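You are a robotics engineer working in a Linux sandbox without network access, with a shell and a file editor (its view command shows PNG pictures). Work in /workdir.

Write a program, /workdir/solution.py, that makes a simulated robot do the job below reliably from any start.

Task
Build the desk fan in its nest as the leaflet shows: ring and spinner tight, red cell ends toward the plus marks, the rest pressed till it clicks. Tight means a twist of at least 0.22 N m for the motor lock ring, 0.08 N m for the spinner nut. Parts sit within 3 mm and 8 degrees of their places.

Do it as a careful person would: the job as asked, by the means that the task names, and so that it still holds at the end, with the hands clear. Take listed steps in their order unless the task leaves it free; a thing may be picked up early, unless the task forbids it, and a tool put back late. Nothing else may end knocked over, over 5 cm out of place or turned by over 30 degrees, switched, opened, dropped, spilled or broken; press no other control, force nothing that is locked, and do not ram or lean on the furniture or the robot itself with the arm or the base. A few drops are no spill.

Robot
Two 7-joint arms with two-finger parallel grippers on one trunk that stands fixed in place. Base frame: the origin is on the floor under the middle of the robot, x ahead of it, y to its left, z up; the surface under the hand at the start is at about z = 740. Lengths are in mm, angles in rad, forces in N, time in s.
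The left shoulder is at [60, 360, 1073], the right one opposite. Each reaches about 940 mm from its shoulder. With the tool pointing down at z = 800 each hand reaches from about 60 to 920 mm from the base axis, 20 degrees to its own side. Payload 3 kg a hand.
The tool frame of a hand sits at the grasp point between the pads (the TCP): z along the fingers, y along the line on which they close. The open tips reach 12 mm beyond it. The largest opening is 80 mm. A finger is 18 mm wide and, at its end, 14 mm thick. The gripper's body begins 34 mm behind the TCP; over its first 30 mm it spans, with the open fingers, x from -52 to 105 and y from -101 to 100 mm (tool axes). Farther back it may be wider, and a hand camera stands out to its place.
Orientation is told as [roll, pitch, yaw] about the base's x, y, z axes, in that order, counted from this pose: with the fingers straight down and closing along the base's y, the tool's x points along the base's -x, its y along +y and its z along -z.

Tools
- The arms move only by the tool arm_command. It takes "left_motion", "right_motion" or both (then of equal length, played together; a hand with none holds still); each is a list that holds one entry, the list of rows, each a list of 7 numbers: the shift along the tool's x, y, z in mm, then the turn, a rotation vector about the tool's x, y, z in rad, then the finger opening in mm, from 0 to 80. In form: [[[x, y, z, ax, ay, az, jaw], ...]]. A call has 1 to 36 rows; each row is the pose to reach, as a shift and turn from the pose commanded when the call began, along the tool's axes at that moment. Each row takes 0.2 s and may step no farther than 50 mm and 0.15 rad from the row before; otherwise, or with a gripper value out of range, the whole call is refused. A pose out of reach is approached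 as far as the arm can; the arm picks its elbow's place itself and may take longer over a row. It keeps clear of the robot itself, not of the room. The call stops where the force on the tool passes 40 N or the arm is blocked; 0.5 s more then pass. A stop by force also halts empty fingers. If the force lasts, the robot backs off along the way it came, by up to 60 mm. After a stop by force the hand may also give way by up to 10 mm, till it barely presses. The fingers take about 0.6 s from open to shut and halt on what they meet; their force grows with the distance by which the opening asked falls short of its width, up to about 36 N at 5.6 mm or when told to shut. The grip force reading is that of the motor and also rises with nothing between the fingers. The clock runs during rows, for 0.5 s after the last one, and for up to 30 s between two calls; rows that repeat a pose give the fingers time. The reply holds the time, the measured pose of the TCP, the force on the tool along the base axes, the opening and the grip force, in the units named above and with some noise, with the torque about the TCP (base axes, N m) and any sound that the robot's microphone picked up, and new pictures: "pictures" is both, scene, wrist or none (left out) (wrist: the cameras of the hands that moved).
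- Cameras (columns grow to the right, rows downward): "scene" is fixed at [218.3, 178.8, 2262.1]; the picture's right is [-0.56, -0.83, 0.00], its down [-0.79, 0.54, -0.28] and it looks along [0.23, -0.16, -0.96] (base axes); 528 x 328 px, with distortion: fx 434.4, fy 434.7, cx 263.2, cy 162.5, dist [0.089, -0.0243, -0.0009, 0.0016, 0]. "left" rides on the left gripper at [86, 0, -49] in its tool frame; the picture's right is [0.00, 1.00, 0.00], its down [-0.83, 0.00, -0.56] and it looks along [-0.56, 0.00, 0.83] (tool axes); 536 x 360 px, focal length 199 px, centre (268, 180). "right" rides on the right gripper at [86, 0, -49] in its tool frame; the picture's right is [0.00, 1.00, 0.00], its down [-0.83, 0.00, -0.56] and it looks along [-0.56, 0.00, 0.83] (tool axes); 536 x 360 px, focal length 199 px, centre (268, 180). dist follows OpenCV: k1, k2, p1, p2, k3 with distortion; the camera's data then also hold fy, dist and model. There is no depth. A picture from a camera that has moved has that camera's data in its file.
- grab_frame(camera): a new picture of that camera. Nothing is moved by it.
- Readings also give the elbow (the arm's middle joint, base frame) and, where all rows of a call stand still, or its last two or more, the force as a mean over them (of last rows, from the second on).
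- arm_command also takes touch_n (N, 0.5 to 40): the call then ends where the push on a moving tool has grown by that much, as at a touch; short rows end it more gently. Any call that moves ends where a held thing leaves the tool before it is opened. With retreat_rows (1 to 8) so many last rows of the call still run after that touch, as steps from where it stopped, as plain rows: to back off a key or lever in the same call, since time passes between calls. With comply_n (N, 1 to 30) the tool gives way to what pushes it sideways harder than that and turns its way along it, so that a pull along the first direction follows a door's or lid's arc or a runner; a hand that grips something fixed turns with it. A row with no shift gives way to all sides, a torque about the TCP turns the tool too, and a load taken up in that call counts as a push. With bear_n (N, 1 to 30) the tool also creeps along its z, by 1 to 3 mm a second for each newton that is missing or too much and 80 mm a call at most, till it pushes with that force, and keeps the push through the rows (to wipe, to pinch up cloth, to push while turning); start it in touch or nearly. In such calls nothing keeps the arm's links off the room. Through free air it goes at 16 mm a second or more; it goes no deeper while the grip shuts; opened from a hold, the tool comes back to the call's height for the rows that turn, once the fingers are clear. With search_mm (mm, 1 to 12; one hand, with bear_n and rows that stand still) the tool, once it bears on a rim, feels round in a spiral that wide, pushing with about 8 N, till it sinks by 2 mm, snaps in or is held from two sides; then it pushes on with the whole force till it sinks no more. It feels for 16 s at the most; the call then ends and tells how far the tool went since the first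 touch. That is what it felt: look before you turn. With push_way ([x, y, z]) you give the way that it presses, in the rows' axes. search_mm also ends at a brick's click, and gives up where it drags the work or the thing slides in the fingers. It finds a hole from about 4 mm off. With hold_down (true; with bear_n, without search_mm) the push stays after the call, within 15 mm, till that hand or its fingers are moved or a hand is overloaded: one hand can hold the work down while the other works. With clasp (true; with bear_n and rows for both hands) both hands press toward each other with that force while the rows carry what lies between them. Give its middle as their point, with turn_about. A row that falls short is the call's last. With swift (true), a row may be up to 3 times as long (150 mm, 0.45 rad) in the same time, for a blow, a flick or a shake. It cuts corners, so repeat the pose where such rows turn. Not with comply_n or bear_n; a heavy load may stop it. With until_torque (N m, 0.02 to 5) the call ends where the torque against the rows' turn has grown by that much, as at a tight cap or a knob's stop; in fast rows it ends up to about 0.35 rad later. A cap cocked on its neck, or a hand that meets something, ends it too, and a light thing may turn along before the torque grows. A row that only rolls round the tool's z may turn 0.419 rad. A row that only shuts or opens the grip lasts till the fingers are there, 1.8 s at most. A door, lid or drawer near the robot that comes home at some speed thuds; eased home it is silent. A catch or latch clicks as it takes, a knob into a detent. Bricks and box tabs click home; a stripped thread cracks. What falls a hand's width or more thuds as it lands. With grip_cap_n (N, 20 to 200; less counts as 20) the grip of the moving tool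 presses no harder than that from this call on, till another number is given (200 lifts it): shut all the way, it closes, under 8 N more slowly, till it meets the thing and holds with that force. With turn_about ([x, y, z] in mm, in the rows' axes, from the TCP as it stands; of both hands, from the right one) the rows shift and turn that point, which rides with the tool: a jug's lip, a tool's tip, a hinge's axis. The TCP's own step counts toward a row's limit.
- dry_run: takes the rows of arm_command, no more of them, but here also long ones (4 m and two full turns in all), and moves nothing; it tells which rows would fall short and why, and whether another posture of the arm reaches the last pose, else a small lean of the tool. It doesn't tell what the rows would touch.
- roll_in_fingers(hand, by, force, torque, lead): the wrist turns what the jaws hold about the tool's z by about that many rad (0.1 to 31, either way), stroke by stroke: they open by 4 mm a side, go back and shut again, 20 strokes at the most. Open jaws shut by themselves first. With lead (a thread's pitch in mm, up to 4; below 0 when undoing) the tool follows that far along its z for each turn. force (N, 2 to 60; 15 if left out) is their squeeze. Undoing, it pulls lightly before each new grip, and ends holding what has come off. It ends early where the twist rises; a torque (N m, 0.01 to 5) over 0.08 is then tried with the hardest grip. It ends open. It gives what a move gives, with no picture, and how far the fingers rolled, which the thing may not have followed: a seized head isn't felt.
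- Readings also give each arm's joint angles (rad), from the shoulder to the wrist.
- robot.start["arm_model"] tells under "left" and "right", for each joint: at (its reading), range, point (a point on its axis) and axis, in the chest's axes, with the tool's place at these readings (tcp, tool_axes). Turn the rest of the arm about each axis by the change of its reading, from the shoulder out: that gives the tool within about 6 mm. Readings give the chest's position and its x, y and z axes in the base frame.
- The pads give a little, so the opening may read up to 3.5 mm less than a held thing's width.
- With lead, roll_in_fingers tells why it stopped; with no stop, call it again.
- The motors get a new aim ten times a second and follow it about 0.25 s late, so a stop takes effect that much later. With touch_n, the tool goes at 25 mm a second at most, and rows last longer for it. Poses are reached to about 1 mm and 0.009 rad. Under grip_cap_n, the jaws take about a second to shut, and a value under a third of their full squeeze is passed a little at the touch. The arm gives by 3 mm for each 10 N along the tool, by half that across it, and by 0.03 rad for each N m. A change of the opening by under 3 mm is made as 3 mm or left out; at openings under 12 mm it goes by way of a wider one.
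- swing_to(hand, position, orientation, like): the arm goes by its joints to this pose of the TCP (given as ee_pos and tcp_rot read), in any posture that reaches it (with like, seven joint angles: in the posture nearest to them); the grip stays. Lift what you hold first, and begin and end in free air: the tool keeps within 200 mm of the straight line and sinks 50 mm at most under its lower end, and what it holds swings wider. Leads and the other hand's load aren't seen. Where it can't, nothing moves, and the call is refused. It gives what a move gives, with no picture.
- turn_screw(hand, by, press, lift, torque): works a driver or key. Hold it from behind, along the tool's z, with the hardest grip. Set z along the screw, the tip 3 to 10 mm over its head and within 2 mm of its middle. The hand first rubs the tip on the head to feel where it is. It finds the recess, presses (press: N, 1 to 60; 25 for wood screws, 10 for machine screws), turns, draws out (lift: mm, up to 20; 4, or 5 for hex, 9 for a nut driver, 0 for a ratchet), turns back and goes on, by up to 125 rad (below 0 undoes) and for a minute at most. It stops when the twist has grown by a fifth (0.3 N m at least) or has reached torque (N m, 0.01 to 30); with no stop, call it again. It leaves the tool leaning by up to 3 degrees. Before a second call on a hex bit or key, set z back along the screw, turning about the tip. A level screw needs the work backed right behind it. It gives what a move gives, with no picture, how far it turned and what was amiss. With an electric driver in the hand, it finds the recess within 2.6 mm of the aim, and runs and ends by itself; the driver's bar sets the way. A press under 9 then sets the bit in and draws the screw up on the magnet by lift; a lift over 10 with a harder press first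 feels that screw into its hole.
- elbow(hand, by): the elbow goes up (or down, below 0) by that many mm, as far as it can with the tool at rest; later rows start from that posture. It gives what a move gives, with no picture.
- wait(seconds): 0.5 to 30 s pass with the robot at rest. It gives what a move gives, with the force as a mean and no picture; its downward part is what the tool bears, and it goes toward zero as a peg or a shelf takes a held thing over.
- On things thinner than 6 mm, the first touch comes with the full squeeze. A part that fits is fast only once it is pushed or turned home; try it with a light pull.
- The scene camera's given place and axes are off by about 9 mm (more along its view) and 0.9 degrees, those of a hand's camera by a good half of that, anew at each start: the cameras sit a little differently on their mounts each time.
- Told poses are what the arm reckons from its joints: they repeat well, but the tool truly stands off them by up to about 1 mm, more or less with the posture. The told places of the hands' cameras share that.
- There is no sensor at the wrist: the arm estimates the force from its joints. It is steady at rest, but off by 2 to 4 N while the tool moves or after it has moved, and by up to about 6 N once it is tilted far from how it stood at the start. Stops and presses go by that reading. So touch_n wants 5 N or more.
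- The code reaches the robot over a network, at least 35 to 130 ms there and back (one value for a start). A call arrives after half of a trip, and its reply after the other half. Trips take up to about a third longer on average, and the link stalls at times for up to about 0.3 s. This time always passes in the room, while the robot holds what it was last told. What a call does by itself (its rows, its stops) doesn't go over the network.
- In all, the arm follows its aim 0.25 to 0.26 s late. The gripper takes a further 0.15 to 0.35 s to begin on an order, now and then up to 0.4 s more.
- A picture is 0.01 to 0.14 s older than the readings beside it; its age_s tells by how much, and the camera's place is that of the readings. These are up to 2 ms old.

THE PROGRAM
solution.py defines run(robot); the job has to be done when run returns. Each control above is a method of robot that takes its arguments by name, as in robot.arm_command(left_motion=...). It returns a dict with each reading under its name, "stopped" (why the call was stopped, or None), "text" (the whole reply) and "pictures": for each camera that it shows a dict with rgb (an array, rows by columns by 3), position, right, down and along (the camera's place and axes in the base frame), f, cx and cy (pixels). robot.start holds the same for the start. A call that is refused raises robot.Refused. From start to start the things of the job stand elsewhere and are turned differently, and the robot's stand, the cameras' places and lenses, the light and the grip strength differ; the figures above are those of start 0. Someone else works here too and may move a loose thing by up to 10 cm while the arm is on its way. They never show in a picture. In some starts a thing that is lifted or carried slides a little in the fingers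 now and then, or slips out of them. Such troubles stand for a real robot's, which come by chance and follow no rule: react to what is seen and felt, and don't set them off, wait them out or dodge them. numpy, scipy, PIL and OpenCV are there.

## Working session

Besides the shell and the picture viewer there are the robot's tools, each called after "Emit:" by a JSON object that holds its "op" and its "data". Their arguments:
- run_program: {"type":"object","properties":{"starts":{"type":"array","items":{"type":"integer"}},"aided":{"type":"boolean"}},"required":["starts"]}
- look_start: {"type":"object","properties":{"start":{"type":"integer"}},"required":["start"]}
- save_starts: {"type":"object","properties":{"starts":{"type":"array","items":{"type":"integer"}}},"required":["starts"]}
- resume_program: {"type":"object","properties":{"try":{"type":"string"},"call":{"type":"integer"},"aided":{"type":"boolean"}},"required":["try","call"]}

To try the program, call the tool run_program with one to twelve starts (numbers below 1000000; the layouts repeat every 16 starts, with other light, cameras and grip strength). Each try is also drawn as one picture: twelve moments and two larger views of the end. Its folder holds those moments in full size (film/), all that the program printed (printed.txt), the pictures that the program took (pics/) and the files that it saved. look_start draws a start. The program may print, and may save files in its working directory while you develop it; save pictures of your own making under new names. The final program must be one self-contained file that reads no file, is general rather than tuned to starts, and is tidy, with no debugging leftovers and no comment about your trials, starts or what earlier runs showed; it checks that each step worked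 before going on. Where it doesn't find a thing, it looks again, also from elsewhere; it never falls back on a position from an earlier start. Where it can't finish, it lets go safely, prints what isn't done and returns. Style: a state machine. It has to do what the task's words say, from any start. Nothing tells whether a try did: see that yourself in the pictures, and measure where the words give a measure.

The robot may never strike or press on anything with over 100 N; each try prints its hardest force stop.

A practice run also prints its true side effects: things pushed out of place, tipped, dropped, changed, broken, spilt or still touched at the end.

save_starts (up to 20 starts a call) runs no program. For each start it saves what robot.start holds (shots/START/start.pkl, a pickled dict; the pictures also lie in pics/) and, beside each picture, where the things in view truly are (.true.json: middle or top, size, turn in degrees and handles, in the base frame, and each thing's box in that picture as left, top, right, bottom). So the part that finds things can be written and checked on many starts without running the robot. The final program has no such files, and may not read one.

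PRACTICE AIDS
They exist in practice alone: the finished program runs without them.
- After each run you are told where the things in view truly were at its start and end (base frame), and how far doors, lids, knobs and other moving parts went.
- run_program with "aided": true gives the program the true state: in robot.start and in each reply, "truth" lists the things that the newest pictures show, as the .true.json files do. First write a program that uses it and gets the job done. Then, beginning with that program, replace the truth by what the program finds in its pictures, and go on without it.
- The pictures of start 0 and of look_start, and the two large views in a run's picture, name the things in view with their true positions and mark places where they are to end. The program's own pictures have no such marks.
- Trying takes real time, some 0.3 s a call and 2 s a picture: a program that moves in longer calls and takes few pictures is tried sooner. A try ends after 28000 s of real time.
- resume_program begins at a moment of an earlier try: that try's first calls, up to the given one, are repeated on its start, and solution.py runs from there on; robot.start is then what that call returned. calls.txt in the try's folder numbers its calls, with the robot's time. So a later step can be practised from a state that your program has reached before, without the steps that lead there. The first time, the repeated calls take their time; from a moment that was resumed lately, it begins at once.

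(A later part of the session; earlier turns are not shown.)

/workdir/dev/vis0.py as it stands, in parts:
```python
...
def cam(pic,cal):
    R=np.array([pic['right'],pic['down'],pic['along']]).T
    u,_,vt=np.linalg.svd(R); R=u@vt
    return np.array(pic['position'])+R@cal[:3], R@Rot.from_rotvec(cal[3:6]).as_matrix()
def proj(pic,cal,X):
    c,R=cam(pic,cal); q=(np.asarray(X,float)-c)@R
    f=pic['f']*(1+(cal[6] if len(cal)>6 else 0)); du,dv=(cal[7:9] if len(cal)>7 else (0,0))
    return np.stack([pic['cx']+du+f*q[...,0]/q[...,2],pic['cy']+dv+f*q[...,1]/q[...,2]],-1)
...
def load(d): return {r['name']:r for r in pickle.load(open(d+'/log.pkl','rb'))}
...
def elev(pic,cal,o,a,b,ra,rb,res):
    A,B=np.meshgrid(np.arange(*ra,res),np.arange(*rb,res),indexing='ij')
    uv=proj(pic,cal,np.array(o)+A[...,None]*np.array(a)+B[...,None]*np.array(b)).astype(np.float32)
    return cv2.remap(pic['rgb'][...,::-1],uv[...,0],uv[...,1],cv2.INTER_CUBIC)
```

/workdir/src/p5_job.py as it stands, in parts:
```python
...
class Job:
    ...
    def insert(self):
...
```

```bash
cd /workdir; sed -e 's/ F=/ F/; s/: */:/g' runs/011_start8/trace.txt | cut -c1-215 | sed -n '30,230p' | grep -v -E "^[0-9]+ (calibrate|survey)" | awk 'NR<=60 || NR>=100'
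```

```text
# plan left final [ 429. -135.  769.] 28 44 yaw -0.19 pitch 0.0 -> [635. 130. 749.] yaw 0.00 cost 0.3 cpu 0.0
48 approach:fan_motor l t=99.6 n=1  p=[664.6, 130.1, 889.6] r=[-0.002, 0.454, 0.004] F[0.7, -2.3, 0.1] Tz=-0.01 w=80.0 q3=0.047 
49 approach:fan_motor l t=102.2 n=10  p=[487.2, -145.8, 889.1] r=[0.005, 0.0, -0.199] F[1.5, 1.3, 1.0] Tz=0.04 w=80.0 q3=0.131 
50 approach:fan_motor l t=103.4 n=3 {'pictures':'wrist'} p=[488.0, -146.2, 840.3] r=[-0.003, -0.003, -0.19] F[1.3, 0.8, 1.4] Tz=0.05 w=80.0 q3=0.093 
51 approach:fan_motor l t=104.6 n=3 {'pictures':'wrist'} p=[428.5, -134.6, 830.6] r=[0.003, 0.004, -0.19] F[-0.6, 0.4, 0.3] Tz=0.03 w=80.0 q3=0.103 
52 pick:fan_motor l t=105.9 n=1  p=[429.2, -135.4, 815.5] r=[-0.003, -0.002, -0.19] F[-0.2, -0.5, 0.5] Tz=0.02 w=43.9 q3=0.099 
53 pick:fan_motor l t=108.7 n=11 {'touch_n':12} p=[428.5, -134.6, 774.1] r=[-0.002, 0.0, -0.199] F[-0.4, 1.6, 0.3] Tz=-0.01 w=43.9 q3=0.091 
54 pick:fan_motor l t=109.7 n=2 {'touch_n':12} p=[429.2, -135.3, 769.1] r=[0.003, 0.005, -0.19] F[-0.7, 1.9, -0.8] Tz=0.13 w=43.9 q3=0.087 
55 pick:fan_motor l t=111.5 n=3 {'pictures':'wrist'} p=[429.3, -135.3, 769.2] r=[0.003, 0.005, -0.19] F[-0.6, 2.0, -0.7] Tz=0.11 w=27.3 q3=0.087 
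56 carry:fan_motor l t=113.3 n=6  p=[429.1, -135.4, 840.2] r=[0.002, 0.002, -0.19] F[0.5, -1.5, -1.2] Tz=-0.08 w=27.3 q3=0.106 H=62.0 
57 carry:fan_motor l t=116.3 n=12  p=[634.8, 131.0, 840.0] r=[0.002, -0.005, 0.002] F[0.8, 0.5, 0.1] Tz=0.01 w=27.3 q3=-0.007 H=61.8 
58 insert:fan_motor l t=117.9 n=5  p=[635.2, 129.3, 805.9] r=[-0.003, 0.002, 0.0] F[1.0, -1.7, 1.1] Tz=0.05 w=27.3 q3=-0.002 H=27.7 
59 insert:fan_motor l t=119.1 n=3 {'pictures':'wrist'} p=[635.4, 129.4, 799.0] r=[-0.003, 0.002, 0.0] F[0.7, -1.3, -0.5] Tz=0.06 w=27.3 q3=-0.002 H=20.8 
60 insert:fan_motor l t=119.9 n=1  p=[635.2, 131.3, 795.2] r=[-0.003, 0.002, 0.0] F[1.3, -2.4, 0.4] Tz=0.07 w=27.3 q3=-0.002 H=17.0 
61 insert:fan_motor l t=122.3 n=9 {'touch_n':7} p=[635.3, 129.1, 778.4] r=[0.002, -0.005, 0.0] F[1.0, -1.7, 0.1] Tz=0.12 w=27.3 q3=-0.007 H=0.2 
62 insert:fan_motor l t=124.1 n=6 {'bear_n':8} p=[635.5, 129.1, 778.2] r=[0.002, -0.003, 0.0] F[-0.9, -0.9, 6.7] Tz=0.09 w=27.3 q3=-0.005 H=-0.0 
63 insert:fan_motor l t=126.3 n=8 {'bear_n':12} p=[635.5, 129.2, 778.1] r=[0.002, -0.007, 0.0] F[-0.1, -0.8, 11.7] Tz=0.12 w=27.3 q3=-0.007 H=-0.1 
64 insert:fan_motor l t=128.7 n=3  p=[635.5, 129.2, 778.2] r=[0.002, -0.005, 0.0] F[1.3, -1.6, 0.7] Tz=0.12 w=40.4 q3=-0.007 H=-0.0 
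65 insert:fan_motor l t=130.3 n=5  p=[634.9, 129.3, 802.3] r=[0.002, -0.005, 0.0] F[0.2, -1.1, 1.0] Tz=-0.02 w=40.4 q3=-0.007 
66 check:fan_motor l t=131.5 n=3 {'pictures':'wrist'} p=[665.2, 130.5, 845.7] r=[-0.004, 0.002, 0.0] F[0.1, -2.3, 1.4] Tz=-0.02 w=80.0 q3=-0.003 
67 choose:motor_lock_ring l t=132.5 n=2  p=[665.8, 129.7, 929.5] r=[0.005, 0.005, 0.0] F[0.7, -1.9, 1.8] Tz=-0.04 w=80.0 q3=-0.005 
68 choose:motor_lock_ring l t=135.9 n=14  p=[399.3, 560.7, 1048.9] r=[-0.002, -0.003, -0.003] F[1.1, -1.9, 1.8] Tz=0.03 w=80.0 q3=-0.41 
# plan right final [434.  69. 758.] 52.5 68.5 yaw 2.88 pitch 0.0 -> [635. 130. 756.] yaw 1.57 cost 0.3 cpu 0.0
69 approach:motor_lock_ring r t=141.3 n=24  p=[376.5, 85.3, 892.1] r=[-0.005, 0.0, 2.88] F[-0.7, -0.6, -0.6] Tz=0.08 w=80.0 q3=-0.059 
70 approach:motor_lock_ring r t=143.1 n=6 {'pictures':'wrist'} p=[375.9, 83.8, 801.3] r=[0.002, 0.002, 2.877] F[-0.3, -1.0, 0.6] Tz=0.03 w=80.0 q3=-0.031 
71 approach:motor_lock_ring r t=144.3 n=3 {'pictures':'wrist'} p=[434.5, 68.7, 792.2] r=[0.002, 0.002, 2.877] F[0.2, -1.0, -0.1] Tz=0.11 w=80.0 q3=-0.052 
72 pick:motor_lock_ring r t=145.7 n=1  p=[433.9, 69.1, 777.8] r=[-0.005, -0.005, 2.883] F[-0.4, 0.4, -0.3] Tz=0.1 w=68.0 q3=-0.038 
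73 pick:motor_lock_ring r t=147.3 n=5 {'touch_n':12} p=[434.1, 69.1, 763.5] r=[0.002, 0.002, 2.883] F[0.1, 0.4, 0.0] Tz=0.05 w=68.0 q3=-0.042 
74 pick:motor_lock_ring r t=148.2 n=2 {'touch_n':12} p=[433.8, 69.2, 757.4] r=[0.002, 0.002, 2.883] F[0.1, -0.3, -0.5] Tz=0.07 w=68.0 q3=-0.04 
75 pick:motor_lock_ring r t=149.8 n=3 {'pictures':'wrist'} p=[433.9, 69.1, 757.5] r=[0.002, 0.002, 2.876] F[-0.1, -0.3, 0.1] Tz=0.0 w=51.8 q3=-0.04 
76 carry:motor_lock_ring r t=151.9 n=7  p=[434.7, 69.0, 844.1] r=[0.002, 0.002, 2.876] F[0.0, -0.7, 0.0] Tz=-0.07 w=51.8 q3=-0.063 H=70.6 
77 carry:motor_lock_ring r t=154.9 n=12  p=[633.9, 130.6, 843.0] r=[-0.002, -0.007, 1.571] F[-0.4, -0.2, -0.5] Tz=0.09 w=51.8 q3=-0.276 H=69.5 
78 insert:motor_lock_ring r t=156.7 n=6  p=[635.2, 130.1, 794.8] r=[0.003, 0.003, 1.566] F[0.1, -1.3, -1.2] Tz=0.03 w=51.8 q3=-0.257 H=21.3 
79 insert:motor_lock_ring r t=157.8 n=3 {'pictures':'wrist'} p=[635.2, 129.7, 787.8] r=[0.004, 0.004, 1.564] F[-0.8, -0.4, -0.4] Tz=0.13 w=51.8 q3=-0.253 H=14.3 
80 insert:motor_lock_ring r t=158.7 n=1  p=[634.5, 130.3, 782.0] r=[-0.003, 0.0, 1.565] F[-0.6, -1.4, 0.3] Tz=0.04 w=51.8 q3=-0.251 H=8.5 
81 insert:motor_lock_ring r t=161.2 n=10 {'bear_n':6} p=[634.9, 130.4, 777.6] r=[0.0, 0.0, 1.565] F[-1.9, -1.5, 6.4] Tz=0.12 w=51.8 q3=-0.246 H=4.1 
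82 screw:motor_lock_ring r t=201.4 n=0 {'by':9.42477796076938, 'force':30, 'torque':0.3, 'lead':2} p=[634.8, 131.3, 776.7] r=[-0.017, -0.01, 1.561] F[-0.8, -0.7, 0.0] Tz=0.03 w=65.8 q3=0.103 fingers rolled:9.425 | s
83 screw:motor_lock_ring r t=202.2 n=1  p=[634.7, 130.1, 776.6] r=[-0.002, 0.0, 1.569] F[-0.4, -0.6, -0.5] Tz=0.0 w=65.8 q3=0.106 
84 screw:motor_lock_ring r t=242.7 n=0 {'by':9.42477796076938, 'force':30, 'torque':0.3, 'lead':2} p=[635.0, 128.8, 774.5] r=[0.009, -0.012, 1.566] F[0.4, 0.2, 0.0] Tz=0.06 w=65.8 q3=0.234 fingers rolled:9.425 | str
85 screw:motor_lock_ring r t=243.5 n=1  p=[634.8, 129.1, 774.4] r=[0.002, 0.0, 1.574] F[0.4, 0.1, 0.1] Tz=0.06 w=65.8 q3=0.227 
86 screw:motor_lock_ring r t=256.6 n=0 {'by':9.42477796076938, 'force':30, 'torque':0.3, 'lead':2} p=[635.2, 129.4, 774.5] r=[0.0, -0.002, 1.323] F[-1.0, -0.8, 0.3] Tz=-0.04 w=65.7 q3=0.187 fingers rolled:0.209 | st
87 screw:motor_lock_ring r t=257.6 n=2  p=[634.8, 130.2, 774.7] r=[0.0, -0.002, 1.574] F[-1.1, -1.1, 0.1] Tz=0.09 w=65.7 q3=0.229 
88 screw:motor_lock_ring r t=270.0 n=0 {'by':9.42477796076938, 'force':30, 'torque':0.3, 'lead':2} p=[635.2, 129.8, 774.6] r=[0.0, -0.006, 1.52] F[-0.8, -0.7, 0.3] Tz=0.13 w=66.1 q3=0.222 fingers rolled:0.035 | stro
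89 screw:motor_lock_ring r t=271.6 n=5  p=[635.0, 129.7, 804.1] r=[0.0, -0.006, 1.52] F[0.2, -1.2, -0.1] Tz=0.03 w=66.1 q3=0.23 
90 check:motor_lock_ring r t=272.8 n=3 {'pictures':'wrist'} p=[636.5, 160.3, 845.2] r=[0.002, 0.003, 1.52] F[-0.2, 0.2, -0.8] Tz=0.03 w=80.0 q3=0.234 
91 choose:fan_propeller r t=273.7 n=1  p=[636.3, 160.0, 890.4] r=[0.0, 0.002, 1.522] F[-1.4, 0.5, -1.0] Tz=0.15 w=80.0 q3=0.244 
92 choose:fan_propeller r t=277.1 n=14  p=[561.2, 130.1, 890.1] r=[0.0, 0.0, -0.007] F[-0.6, -1.1, 0.9] Tz=-0.04 w=80.0 q3=0.003 
93 choose:fan_propeller r t=278.1 n=2 {'pictures':'wrist'} p=[561.0, 130.4, 864.3] r=[0.0, 0.0, 0.003] F[0.2, -0.6, 0.0] Tz=0.04 w=80.0 q3=0.007 
# plan right final [ 741. -112.  768.] 32 48 yaw 1.31 pitch 0.0 -> [635. 130. 778.] yaw 1.57 cost 0.0 cpu 0.0
94 approach:fan_propeller r t=278.9 n=1  p=[560.8, 130.5, 889.6] r=[0.0, 0.0, 0.003] F[0.0, -1.2, 0.0] Tz=0.1 w=80.0 q3=0.007 
95 approach:fan_propeller r t=281.9 n=12  p=[756.7, -54.1, 890.2] r=[0.002, 0.002, 1.313] F[-0.2, -0.7, 1.1] Tz=-0.02 w=80.0 q3=0.187 
96 approach:fan_propeller r t=283.1 n=3 {'pictures':'wrist'} p=[756.8, -53.9, 803.9] r=[-0.004, -0.004, 1.309] F[-0.5, 0.6, -0.4] Tz=0.03 w=80.0 q3=0.173 
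97 approach:fan_propeller r t=284.5 n=3 {'pictures':'wrist'} p=[740.4, -111.6, 792.3] r=[0.0, 0.003, 1.31] F[-0.7, 0.2, -0.3] Tz=0.08 w=80.0 q3=0.169 
98 pick:fan_propeller r t=285.8 n=1  p=[741.5, -112.3, 779.8] r=[0.0, 0.003, 1.302] F[-0.4, -0.8, 1.3] Tz=0.03 w=48.0 q3=0.164 
99 pick:fan_propeller r t=286.8 n=2 {'touch_n':12} p=[741.5, -112.1, 772.7] r=[0.007, -0.001, 1.31] F[0.6, 0.1, 0.6] Tz=0.01 w=48.0 q3=0.169 
100 pick:fan_propeller r t=287.8 n=2 {'touch_n':12} p=[740.7, -111.4, 767.2] r=[-0.003, 0.0, 1.311] F[0.1, 0.1, 1.0] Tz=0.05 w=48.0 q3=0.162 
101 pick:fan_propeller r t=289.4 n=3 {'pictures':'wrist'} p=[741.0, -111.9, 767.2] r=[-0.003, 0.0, 1.311] F[-0.3, -0.3, 1.3] Tz=0.07 w=31.3 q3=0.162 
102 carry:fan_propeller r t=291.4 n=7  p=[740.0, -111.8, 853.4] r=[-0.003, 0.0, 1.311] F[0.5, -0.9, -0.8] Tz=-0.03 w=31.3 q3=0.187 H=48.7 
103 carry:fan_propeller r t=294.0 n=10  p=[635.2, 130.6, 853.6] r=[-0.007, -0.004, 1.569] F[-1.6, -1.3, 0.2] Tz=0.07 w=31.3 q3=0.264 H=48.9 
104 insert:fan_propeller r t=294.8 n=1  p=[634.6, 129.5, 847.9] r=[0.005, 0.003, 1.578] F[-0.1, -0.9, -0.3] Tz=0.12 w=31.3 q3=0.265 H=43.2 
142 approach:front_guard l t=529.9 n=1  p=[561.3, 130.9, 889.1] r=[0.0, -0.002, 0.005] F[0.9, 1.6, 0.8] Tz=0.02 w=80.0 q3=0.089 
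143 approach:front_guard l t=532.7 n=11  p=[737.8, 306.9, 890.2] r=[-0.006, -0.002, -1.084] F[-1.6, -0.4, -0.7] Tz=0.05 w=80.0 q3=0.171 
144 approach:front_guard l t=533.9 n=3 {'pictures':'wrist'} p=[736.5, 307.1, 827.1] r=[0.004, 0.002, -1.084] F[-0.6, 0.5, 1.0] Tz=0.01 w=80.0 q3=0.152 
145 approach:front_guard l t=535.1 n=3 {'pictures':'wrist'} p=[709.5, 360.1, 818.1] r=[-0.004, -0.002, -1.075] F[1.8, -0.2, 1.0] Tz=0.02 w=80.0 q3=0.147 
146 pick:front_guard l t=536.4 n=1  p=[708.6, 359.7, 804.1] r=[0.005, 0.0, -1.084] F[1.1, -0.4, 1.6] Tz=-0.02 w=58.0 q3=0.14 
147 pick:front_guard l t=538.4 n=6 {'touch_n':12} p=[709.4, 360.2, 789.1] r=[-0.004, 0.0, -1.084] F[1.5, 0.1, 0.0] Tz=0.08 w=58.0 q3=0.14 
148 pick:front_guard l t=539.4 n=2 {'touch_n':12} p=[709.0, 359.7, 784.2] r=[0.005, 0.0, -1.084] F[0.4, 0.3, 0.5] Tz=0.06 w=58.0 q3=0.134 
149 pick:front_guard l t=541.4 n=3 {'pictures':'wrist'} p=[709.0, 359.9, 784.8] r=[0.007, 0.0, -1.08] F[-0.5, -0.5, 1.8] Tz=-0.05 w=40.5 q3=0.133 
150 carry:front_guard l t=543.5 n=7  p=[708.8, 360.2, 869.7] r=[-0.004, 0.002, -1.08] F[0.6, 0.4, 0.0] Tz=0.0 w=40.5 q3=0.164 H=38.9 
151 carry:front_guard l t=545.9 n=9  p=[635.6, 130.3, 871.1] r=[0.0, 0.0, -1.047] F[1.4, 1.8, 1.1] Tz=-0.01 w=40.5 q3=0.23 H=40.3 
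152 insert:front_guard l t=546.6 n=1  p=[635.1, 129.6, 857.9] r=[0.0, -0.002, -1.047] F[1.3, -1.2, 0.2] Tz=0.09 w=40.5 q3=0.227 H=27.1 
153 insert:front_guard l t=547.9 n=3 {'pictures':'wrist'} p=[635.3, 129.6, 851.1] r=[0.0, 0.0, -1.047] F[1.5, -1.2, 0.6] Tz=0.06 w=40.5 q3=0.223 H=20.3 
154 insert:front_guard l t=548.6 n=1  p=[635.1, 130.8, 846.1] r=[0.0, 0.001, -1.038] F[1.5, 0.1, 0.6] Tz=0.04 w=40.5 q3=0.218 H=15.3 
155 insert:front_guard l t=551.0 n=9 {'touch_n':7} p=[635.2, 130.4, 831.3] r=[0.0, 0.0, -1.047] F[1.4, -0.9, 2.1] Tz=-0.06 w=40.5 q3=0.213 H=0.5 
156 insert:front_guard l t=552.9 n=6 {'bear_n':8} p=[635.7, 130.3, 830.9] r=[0.007, -0.002, -1.045] F[-0.8, -0.5, 7.5] Tz=0.0 w=40.5 q3=0.209 H=0.1 
157 insert:front_guard l t=555.0 n=8 {'bear_n':15} p=[636.3, 130.0, 830.8] r=[0.005, -0.003, -1.047] F[-0.8, 1.2, 12.6] Tz=0.1 w=40.5 q3=0.211 H=0.0 
158 insert:front_guard l t=557.0 n=3  p=[636.2, 130.0, 830.8] r=[0.005, -0.003, -1.047] F[1.2, -0.8, 3.1] Tz=0.05 w=54.4 q3=0.211 H=0.0 
159 insert:front_guard l t=558.6 n=5  p=[635.6, 130.4, 855.3] r=[-0.002, -0.003, -1.046] F[2.4, 1.0, -0.3] Tz=-0.02 w=54.4 q3=0.229 
160 check:front_guard l t=559.6 n=2 {'pictures':'wrist'} p=[650.4, 103.6, 866.9] r=[-0.003, 0.007, -1.045] F[2.4, -0.4, 1.1] Tz=-0.08 w=80.0 q3=0.23 
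# plan left final [554. 280. 755.] 16 32 yaw -1.83 pitch 0.0 -> [696. 192. 790.] yaw -2.36 cost 0.1 cpu 0.3
161 approach:retaining_cap l t=560.7 n=1  p=[650.1, 103.9, 890.1] r=[-0.003, 0.005, -1.045] F[0.9, 0.2, 0.6] Tz=-0.07 w=80.0 q3=0.239 
162 approach:retaining_cap l t=562.9 n=8  p=[538.9, 222.2, 889.7] r=[0.005, 0.0, -1.834] F[-0.4, -1.4, 0.8] Tz=0.07 w=80.0 q3=0.377 
163 approach:retaining_cap l t=564.7 n=6 {'pictures':'wrist'} p=[537.4, 221.9, 794.8] r=[0.0, 0.0, -1.831] F[0.6, -0.4, 0.2] Tz=0.02 w=80.0 q3=0.269 
164 approach:retaining_cap l t=565.9 n=3 {'pictures':'wrist'} p=[554.9, 280.5, 785.1] r=[0.0, -0.002, -1.831] F[1.5, -0.7, 1.7] Tz=-0.06 w=80.0 q3=0.248 
165 pick:retaining_cap l t=567.2 n=1  p=[553.8, 279.9, 771.4] r=[-0.002, 0.0, -1.84] F[2.7, -0.3, 1.4] Tz=0.05 w=31.6 q3=0.229 
166 pick:retaining_cap l t=568.8 n=5 {'touch_n':12} p=[554.1, 280.2, 759.3] r=[-0.002, 0.0, -1.831] F[2.8, 1.0, 1.5] Tz=0.09 w=31.6 q3=0.209 
167 pick:retaining_cap l t=569.6 n=1 {'touch_n':12} p=[554.1, 279.9, 755.2] r=[-0.002, 0.0, -1.831] F[2.6, 1.5, 1.4] Tz=0.03 w=31.6 q3=0.204 
168 pick:retaining_cap l t=571.4 n=3 {'pictures':'wrist'} p=[553.9, 279.7, 755.3] r=[0.002, 0.004, -1.831] F[2.5, 1.0, 1.0] Tz=-0.01 w=15.0 q3=0.197 
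169 carry:retaining_cap l t=573.4 n=7  p=[554.0, 279.7, 840.4] r=[0.002, 0.004, -1.831] F[-0.4, -0.4, -0.6] Tz=0.03 w=15.0 q3=0.326 H=34.6 
170 carry:retaining_cap l t=575.4 n=7  p=[696.7, 191.0, 839.7] r=[0.003, 0.0, -2.353] F[1.5, -0.3, 0.6] Tz=0.11 w=15.0 q3=0.389 H=33.9 
171 insert:retaining_cap l t=576.2 n=1  p=[695.9, 190.8, 828.7] r=[-0.007, -0.005, -2.36] F[-0.1, 1.3, 0.6] Tz=0.05 w=15.0 q3=0.384 H=22.9 
172 insert:retaining_cap l t=577.4 n=3 {'pictures':'wrist'} p=[696.7, 191.9, 821.3] r=[0.003, 0.0, -2.351] F[0.8, 1.9, 0.1] Tz=0.09 w=15.0 q3=0.375 H=15.5 
173 insert:retaining_cap l t=578.2 n=1  p=[695.8, 191.4, 816.4] r=[0.003, 0.0, -2.351] F[1.8, 1.8, 0.9] Tz=0.1 w=15.0 q3=0.374 H=10.6 
174 insert:retaining_cap l t=580.2 n=7 {'touch_n':7} p=[697.0, 191.8, 806.6] r=[-0.005, 0.002, -2.36] F[3.3, -0.4, 1.7] Tz=0.06 w=15.0 q3=0.363 H=0.8 
175 insert:retaining_cap l t=582.0 n=6 {'bear_n':8} p=[697.6, 191.6, 806.2] r=[-0.003, 0.003, -2.36] F[2.4, 0.2, 7.9] Tz=0.06 w=15.0 q3=0.363 H=0.4 
176 insert:retaining_cap l t=584.2 n=8 {'bear_n':12} p=[697.6, 192.0, 804.9] r=[-0.007, 0.002, -2.36] F[0.7, 1.6, 12.9] Tz=0.03 w=15.0 q3=0.361 H=-0.9 heard:snap
177 insert:retaining_cap l t=586.6 n=3  p=[697.3, 192.0, 805.4] r=[-0.008, 0.002, -2.36] F[2.1, -0.3, 0.5] Tz=0.05 w=25.9 q3=0.363 H=-0.4 
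178 insert:retaining_cap l t=588.2 n=5  p=[697.3, 191.7, 829.5] r=[0.0, 0.0, -2.36] F[2.0, 0.4, -0.1] Tz=0.1 w=25.9 q3=0.384 
179 check:retaining_cap l t=589.9 n=3 {'pictures':'wrist'} p=[674.6, 170.3, 864.3] r=[0.003, 0.002, -2.358] F[0.9, -0.1, 0.5] Tz=0.07 w=80.0 q3=0.421 
# plan left final [518. 427. 755.] 16 32 yaw -2.62 pitch 0.0 -> [696.  68. 790.] yaw 3.14 cost 0.5 cpu 0.3
180 approach:retaining_cap l t=591.1 n=1  p=[674.9, 170.3, 890.5] r=[0.005, 0.002, -2.359] F[1.4, 0.3, -0.1] Tz=0.1 w=80.0 q3=0.44 
181 approach:retaining_cap l t=593.5 n=9  p=[465.3, 396.4, 891.1] r=[-0.003, -0.002, -2.613] F[2.3, -2.0, 0.5] Tz=0.07 w=80.0 q3=0.447 
182 approach:retaining_cap l t=595.3 n=6 {'pictures':'wrist'} p=[466.2, 397.4, 794.8] r=[-0.005, -0.002, -2.621] F[0.8, -0.2, 1.2] Tz=0.0 w=80.0 q3=0.297 
183 approach:retaining_cap l t=596.5 n=3 {'pictures':'wrist'} p=[518.0, 427.0, 785.6] r=[0.005, 0.0, -2.621] F[1.0, -1.0, -0.3] Tz=0.12 w=80.0 q3=0.283 
184 pick:retaining_cap l t=597.8 n=1  p=[517.7, 427.4, 770.7] r=[-0.004, 0.002, -2.616] F[0.8, 1.0, 1.1] Tz=-0.01 w=32.2 q3=0.237 
185 pick:retaining_cap l t=599.4 n=5 {'touch_n':12} p=[517.7, 426.6, 759.5] r=[0.005, 0.0, -2.618] F[1.1, 0.3, 0.5] Tz=0.13 w=32.2 q3=0.225 
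186 pick:retaining_cap l t=600.2 n=1 {'touch_n':12} p=[518.7, 427.2, 754.6] r=[-0.003, 0.0, -2.618] F[-0.9, 0.5, 0.0] Tz=0.1 w=32.2 q3=0.206 
187 pick:retaining_cap l t=601.8 n=3 {'pictures':'wrist'} p=[518.6, 426.9, 755.6] r=[-0.003, 0.0, -2.618] F[-0.7, -0.2, 0.4] Tz=0.06 w=14.7 q3=0.208 
188 carry:retaining_cap l t=604.0 n=8  p=[518.0, 427.1, 864.4] r=[-0.003, 0.0, -2.618] F[0.6, -1.3, 0.8] Tz=0.0 w=14.7 q3=0.431 H=58.3 
189 carry:retaining_cap l t=607.4 n=14  p=[697.3, 69.0, 866.1] r=[0.0, 0.004, -3.138] F[0.7, -0.8, -0.7] Tz=0.03 w=14.7 q3=0.508 H=60.0 
190 insert:retaining_cap l t=609.0 n=5  p=[697.6, 67.7, 829.2] r=[0.0, 0.002, 3.136] F[0.7, 0.7, 1.6] Tz=0.05 w=14.5 q3=0.483 H=23.1 
191 insert:retaining_cap l t=610.2 n=3 {'pictures':'wrist'} p=[696.5, 68.9, 821.1] r=[0.0, 0.002, -3.138] F[1.2, -0.3, 1.8] Tz=-0.02 w=14.5 q3=0.478 H=15.0 
192 insert:retaining_cap l t=611.0 n=1  p=[697.1, 68.2, 818.7] r=[0.005, -0.005, 3.136] F[3.4, -0.3, 3.7] Tz=-0.02 w=14.5 q3=0.482 H=12.6 
193 insert:retaining_cap l t=612.4 n=8 {'touch_n':7} p=[697.3, 67.8, 818.2] r=[0.005, -0.007, 3.136] F[2.4, -0.6, 1.6] Tz=0.05 w=14.5 q3=0.482 H=12.1 stopped in row 4 (left hand):the force on the tool changed by as 
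194 insert:retaining_cap l t=614.2 n=6 {'bear_n':8} p=[698.0, 67.5, 817.4] r=[-0.002, 0.0, -3.142] F[4.4, -0.7, 8.3] Tz=-0.03 w=14.5 q3=0.475 H=11.3 
195 insert:retaining_cap l t=631.0 n=6 {'bear_n':8, 'search_mm':4} p=[707.4, 64.3, 811.4] r=[-0.003, -0.009, -3.121] F[-0.4, 0.9, 6.6] Tz=0.0 w=14.5 q3=0.468 H=5.3 the left tool went since the first touch:[9.6, -3.5
196 insert:retaining_cap l t=633.1 n=8 {'bear_n':12} p=[708.4, 63.3, 810.6] r=[-0.002, -0.005, -3.122] F[1.6, -1.5, 10.8] Tz=-0.04 w=14.5 q3=0.466 H=4.5 
197 finish:retaining_cap l t=635.6 n=3  p=[708.0, 63.6, 812.0] r=[-0.002, -0.005, -3.121] F[-2.0, -0.8, -0.8] Tz=0.02 w=22.6 q3=0.468 H=5.9 
198 finish:retaining_cap l t=637.2 n=5  p=[706.8, 64.0, 921.6] r=[0.002, -0.01, -3.12] F[0.9, -0.2, 1.0] Tz=0.06 w=22.6 q3=0.541 H=115.5 
199 finish:retaining_cap l t=642.4 n=23  p=[427.9, 518.8, 1039.7] r=[0.002, 0.0, -0.27] F[1.4, -0.2, 0.6] Tz=-0.03 w=80.0 q3=0.194 H=233.6 
200 finish:retaining_cap l t=644.0 n=5  p=[399.6, 559.2, 1049.5] r=[-0.001, -0.005, 0.004] F[1.7, -1.9, 1.5] Tz=-0.09 w=80.0 q3=0.155 H=243.4 
```

```bash
cd /workdir; cat > dev/vl.py <<'E'
import pickle,cv2,numpy as np
def views(d):
    out=[]
    with open(f'/workdir/runs/{d}/views.pkl','rb') as f:
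        while True:
            try: r=pickle.load(f)
            except EOFError: break
            out.append(r)
    return out
def rgb(v): return cv2.imdecode(v['png'],cv2.IMREAD_COLOR)
def mont(ims,names,out='/workdir/tmp/a.png',cols=3,fx=1.2,crop=None):
    L=[]
    for im,n in zip(ims,names):
        im=np.ascontiguousarray(im[...,::-1])
        if crop: im=im[crop[1]:crop[3],crop[0]:crop[2]]
        im=cv2.resize(im,None,fx=fx,fy=fx,interpolation=cv2.INTER_CUBIC); cv2.putText(im,str(n),(5,16),0,0.5,(0,255,255),1); L.append(im)
    while len(L)%cols: L.append(np.zeros_like(L[0]))
    cv2.imwrite(out,np.vstack([np.hstack(L[i:i+cols]) for i in range(0,len(L),cols)]))
E
python3 -c "
import sys; sys.path.insert(0,'dev')
from vl import *
V=[v for v in views('011_start8') if v['tag'].startswith(('pick','insert'))]
mont([rgb(v) for v in V],[v['tag'] for v in V],cols=6,fx=1.9,crop=(185,210,351,360))
for v in V:
    n=v['tag'].split(':')[1].replace('_',' '); h=v['hand']
    t=min([t for t in v['truth'] if t['name']==n],key=lambda t:np.linalg.norm(np.array(t['centre'])-v[h+'_ee_pos']))
    print(v['tag'],np.round(np.array(t['centre'])-v[h+'_ee_pos'],1),t['tilt'],t['yaw'],v[h+'_tcp_rot'][2])
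"; grep search_mm runs/011_start*/trace.txt | cut -c1-600
```

```text
pick:fan_motor [-0.3  0.3 -0.2] 0 79.0 -0.19
insert:fan_motor [-0.4  0.6  0. ] 0 90.0 0.0
pick:motor_lock_ring [ 0.1 -0.1 -7.5] 0 60.0 2.876
insert:motor_lock_ring [-0.2  0.3 -7.8] 0 -16.0 1.564
pick:fan_propeller [  3.   -0.1 -17.2] 0 -28.0 1.311
insert:fan_propeller [  3.6   0.8 -16.5] 0 -14.0 1.569
pick:spinner_nut [ 0.1  0.1 -8.9] 0 -69.0 1.311
insert:spinner_nut [ 0.3  0.4 -8.7] 0 -53.0 1.572
pick:front_guard [  0.    0.1 -21.8] 0 -92.0 -1.08
insert:front_guard [ -0.3   0.4 -22.1] 0 -90.0 -1.047
pick:retaining_cap [ 0.1 -0.7 -8.3] 3 177.0 -1.831
insert:retaining_cap [ 0.3  0.1 -8.3] 3 148.0 -2.351
pick:retaining_cap [-0.6  0.1 -8.6] 0 -177.0 -2.618
insert:retaining_cap [-0.5  0.1 -9.1] 0 154.0 -3.138
runs/011_start8/trace.txt:195 insert:retaining_cap l t=631.0 n=6 {'bear_n': 8, 'search_mm': 4} p=[707.4, 64.3, 811.4] r=[-0.003, -0.009, -3.121] F=[-0.4, 0.9, 6.6] Tz=0.0 w=14.5 q3=0.468 H=5.3 the left tool went since the first touch: [9.6, -3.5, -6.0]
```

View /workdir/tmp/a.png

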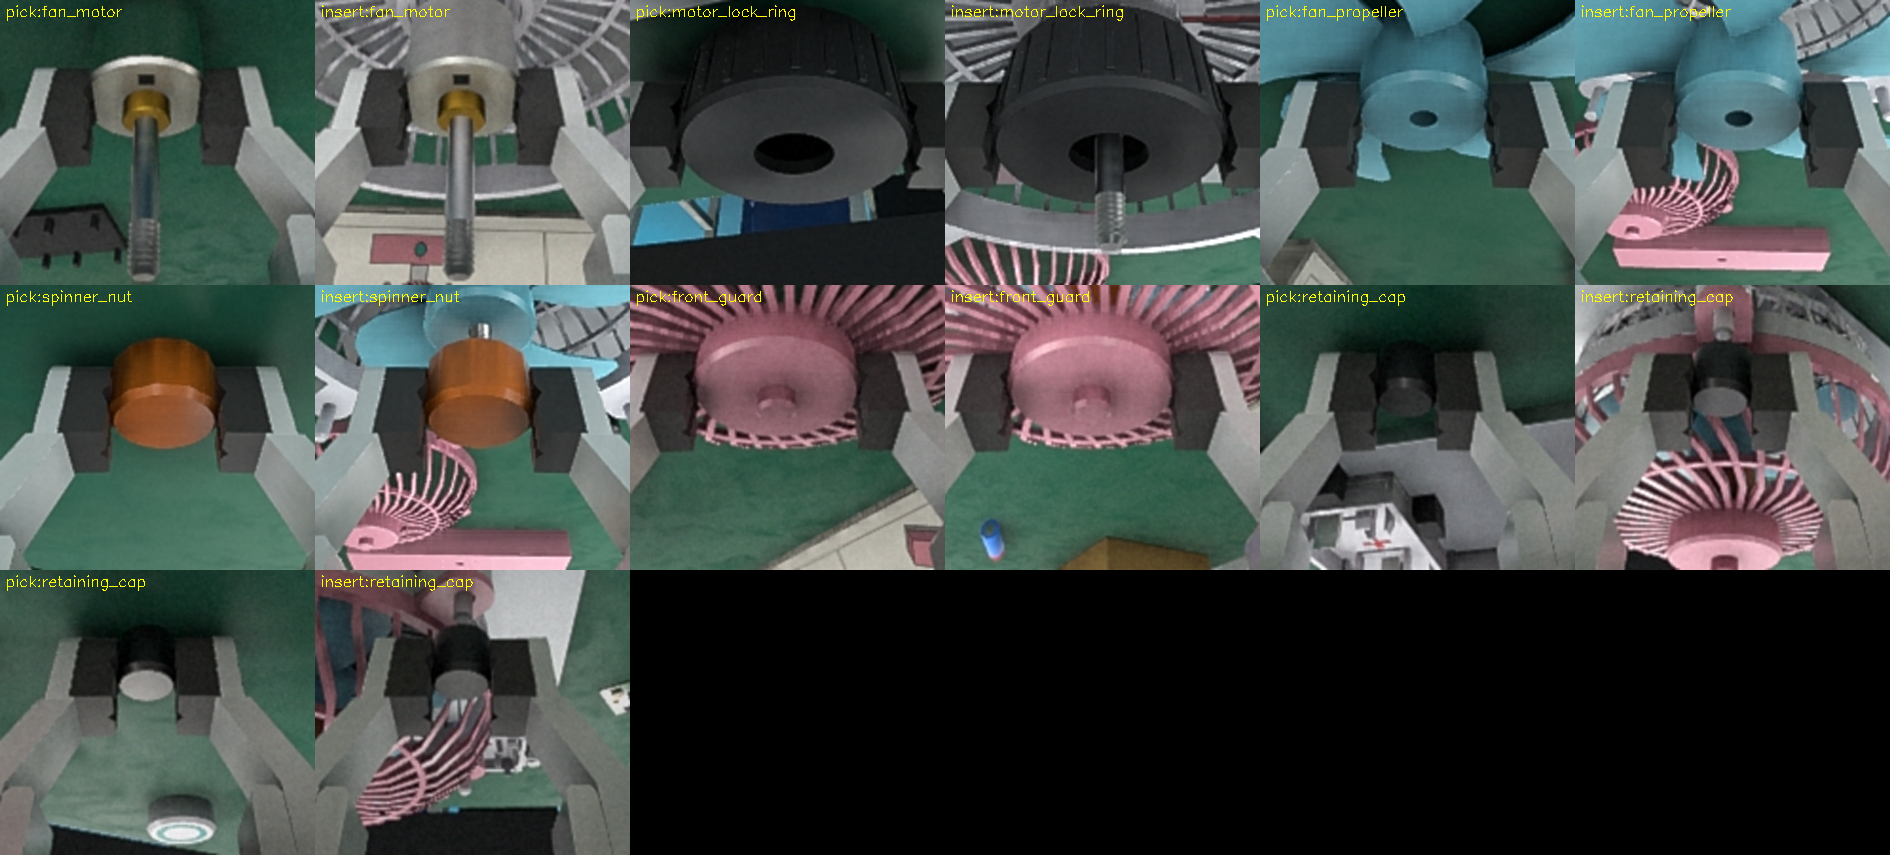

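```bash
cd /workdir; cat > tmp/o4.py <<'E'
import sys; sys.path.insert(0,'dev')
from vis0 import *
cal=np.load('tmp/cal9L.npy')
c=[]
for d in ('004_start9','005_start9','008_start9'):
    for n,r in load('runs/'+d).items():
        if r['hand']!='left': continue
        G=np.array([614,356,740.]) if d!='008_start9' else None
        if G is None: continue
        p,R=cam(r['pic'],cal); v=G+[0,0,20]-p; uv=proj(r['pic'],cal,G+[0,0,20])
        if v@R[:,2]>0 and 40<uv[0]<500 and 30<uv[1]<345: c.append((np.degrees(np.arctan2(-v[2],np.hypot(*v[:2]))),np.linalg.norm(v),d,n,r,uv))
c.sort(key=lambda t:t[0]); ims=[]
for e,dist,d,n,r,uv in c[:4]:
    print(round(e),round(dist),d,n,uv)
    p,R=cam(r['pic'],cal); G=np.array([614,356,740.]); v=G-p; a=np.cross(v,[0,0,1]); a/=np.linalg.norm(a)
    im=elev(r['pic'],cal,G,[0,0,-1],a,(-70,50),(-100,100),0.21)
    for z in range(0,51,10):
        for y in range(-90,91,10): cv2.circle(im,(int((y+100)/.21),int((70-z)/.21)),2,(0,255,255),-1)
    ims.append(im)
cv2.imwrite('tmp/a.png',np.vstack([np.hstack(ims[:2]),np.hstack(ims[2:])]))
E
python3 tmp/o4.py
```

```text
13 372 004_start9 foot1 [466.28368524 344.62107937]
14 246 004_start9 footcover1 [ 93.39648359 342.85559003]
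14 339 004_start9 footl1 [414.60355944 344.68805887]
16 408 005_start9 L15 [412.99225969 268.59109162]
```

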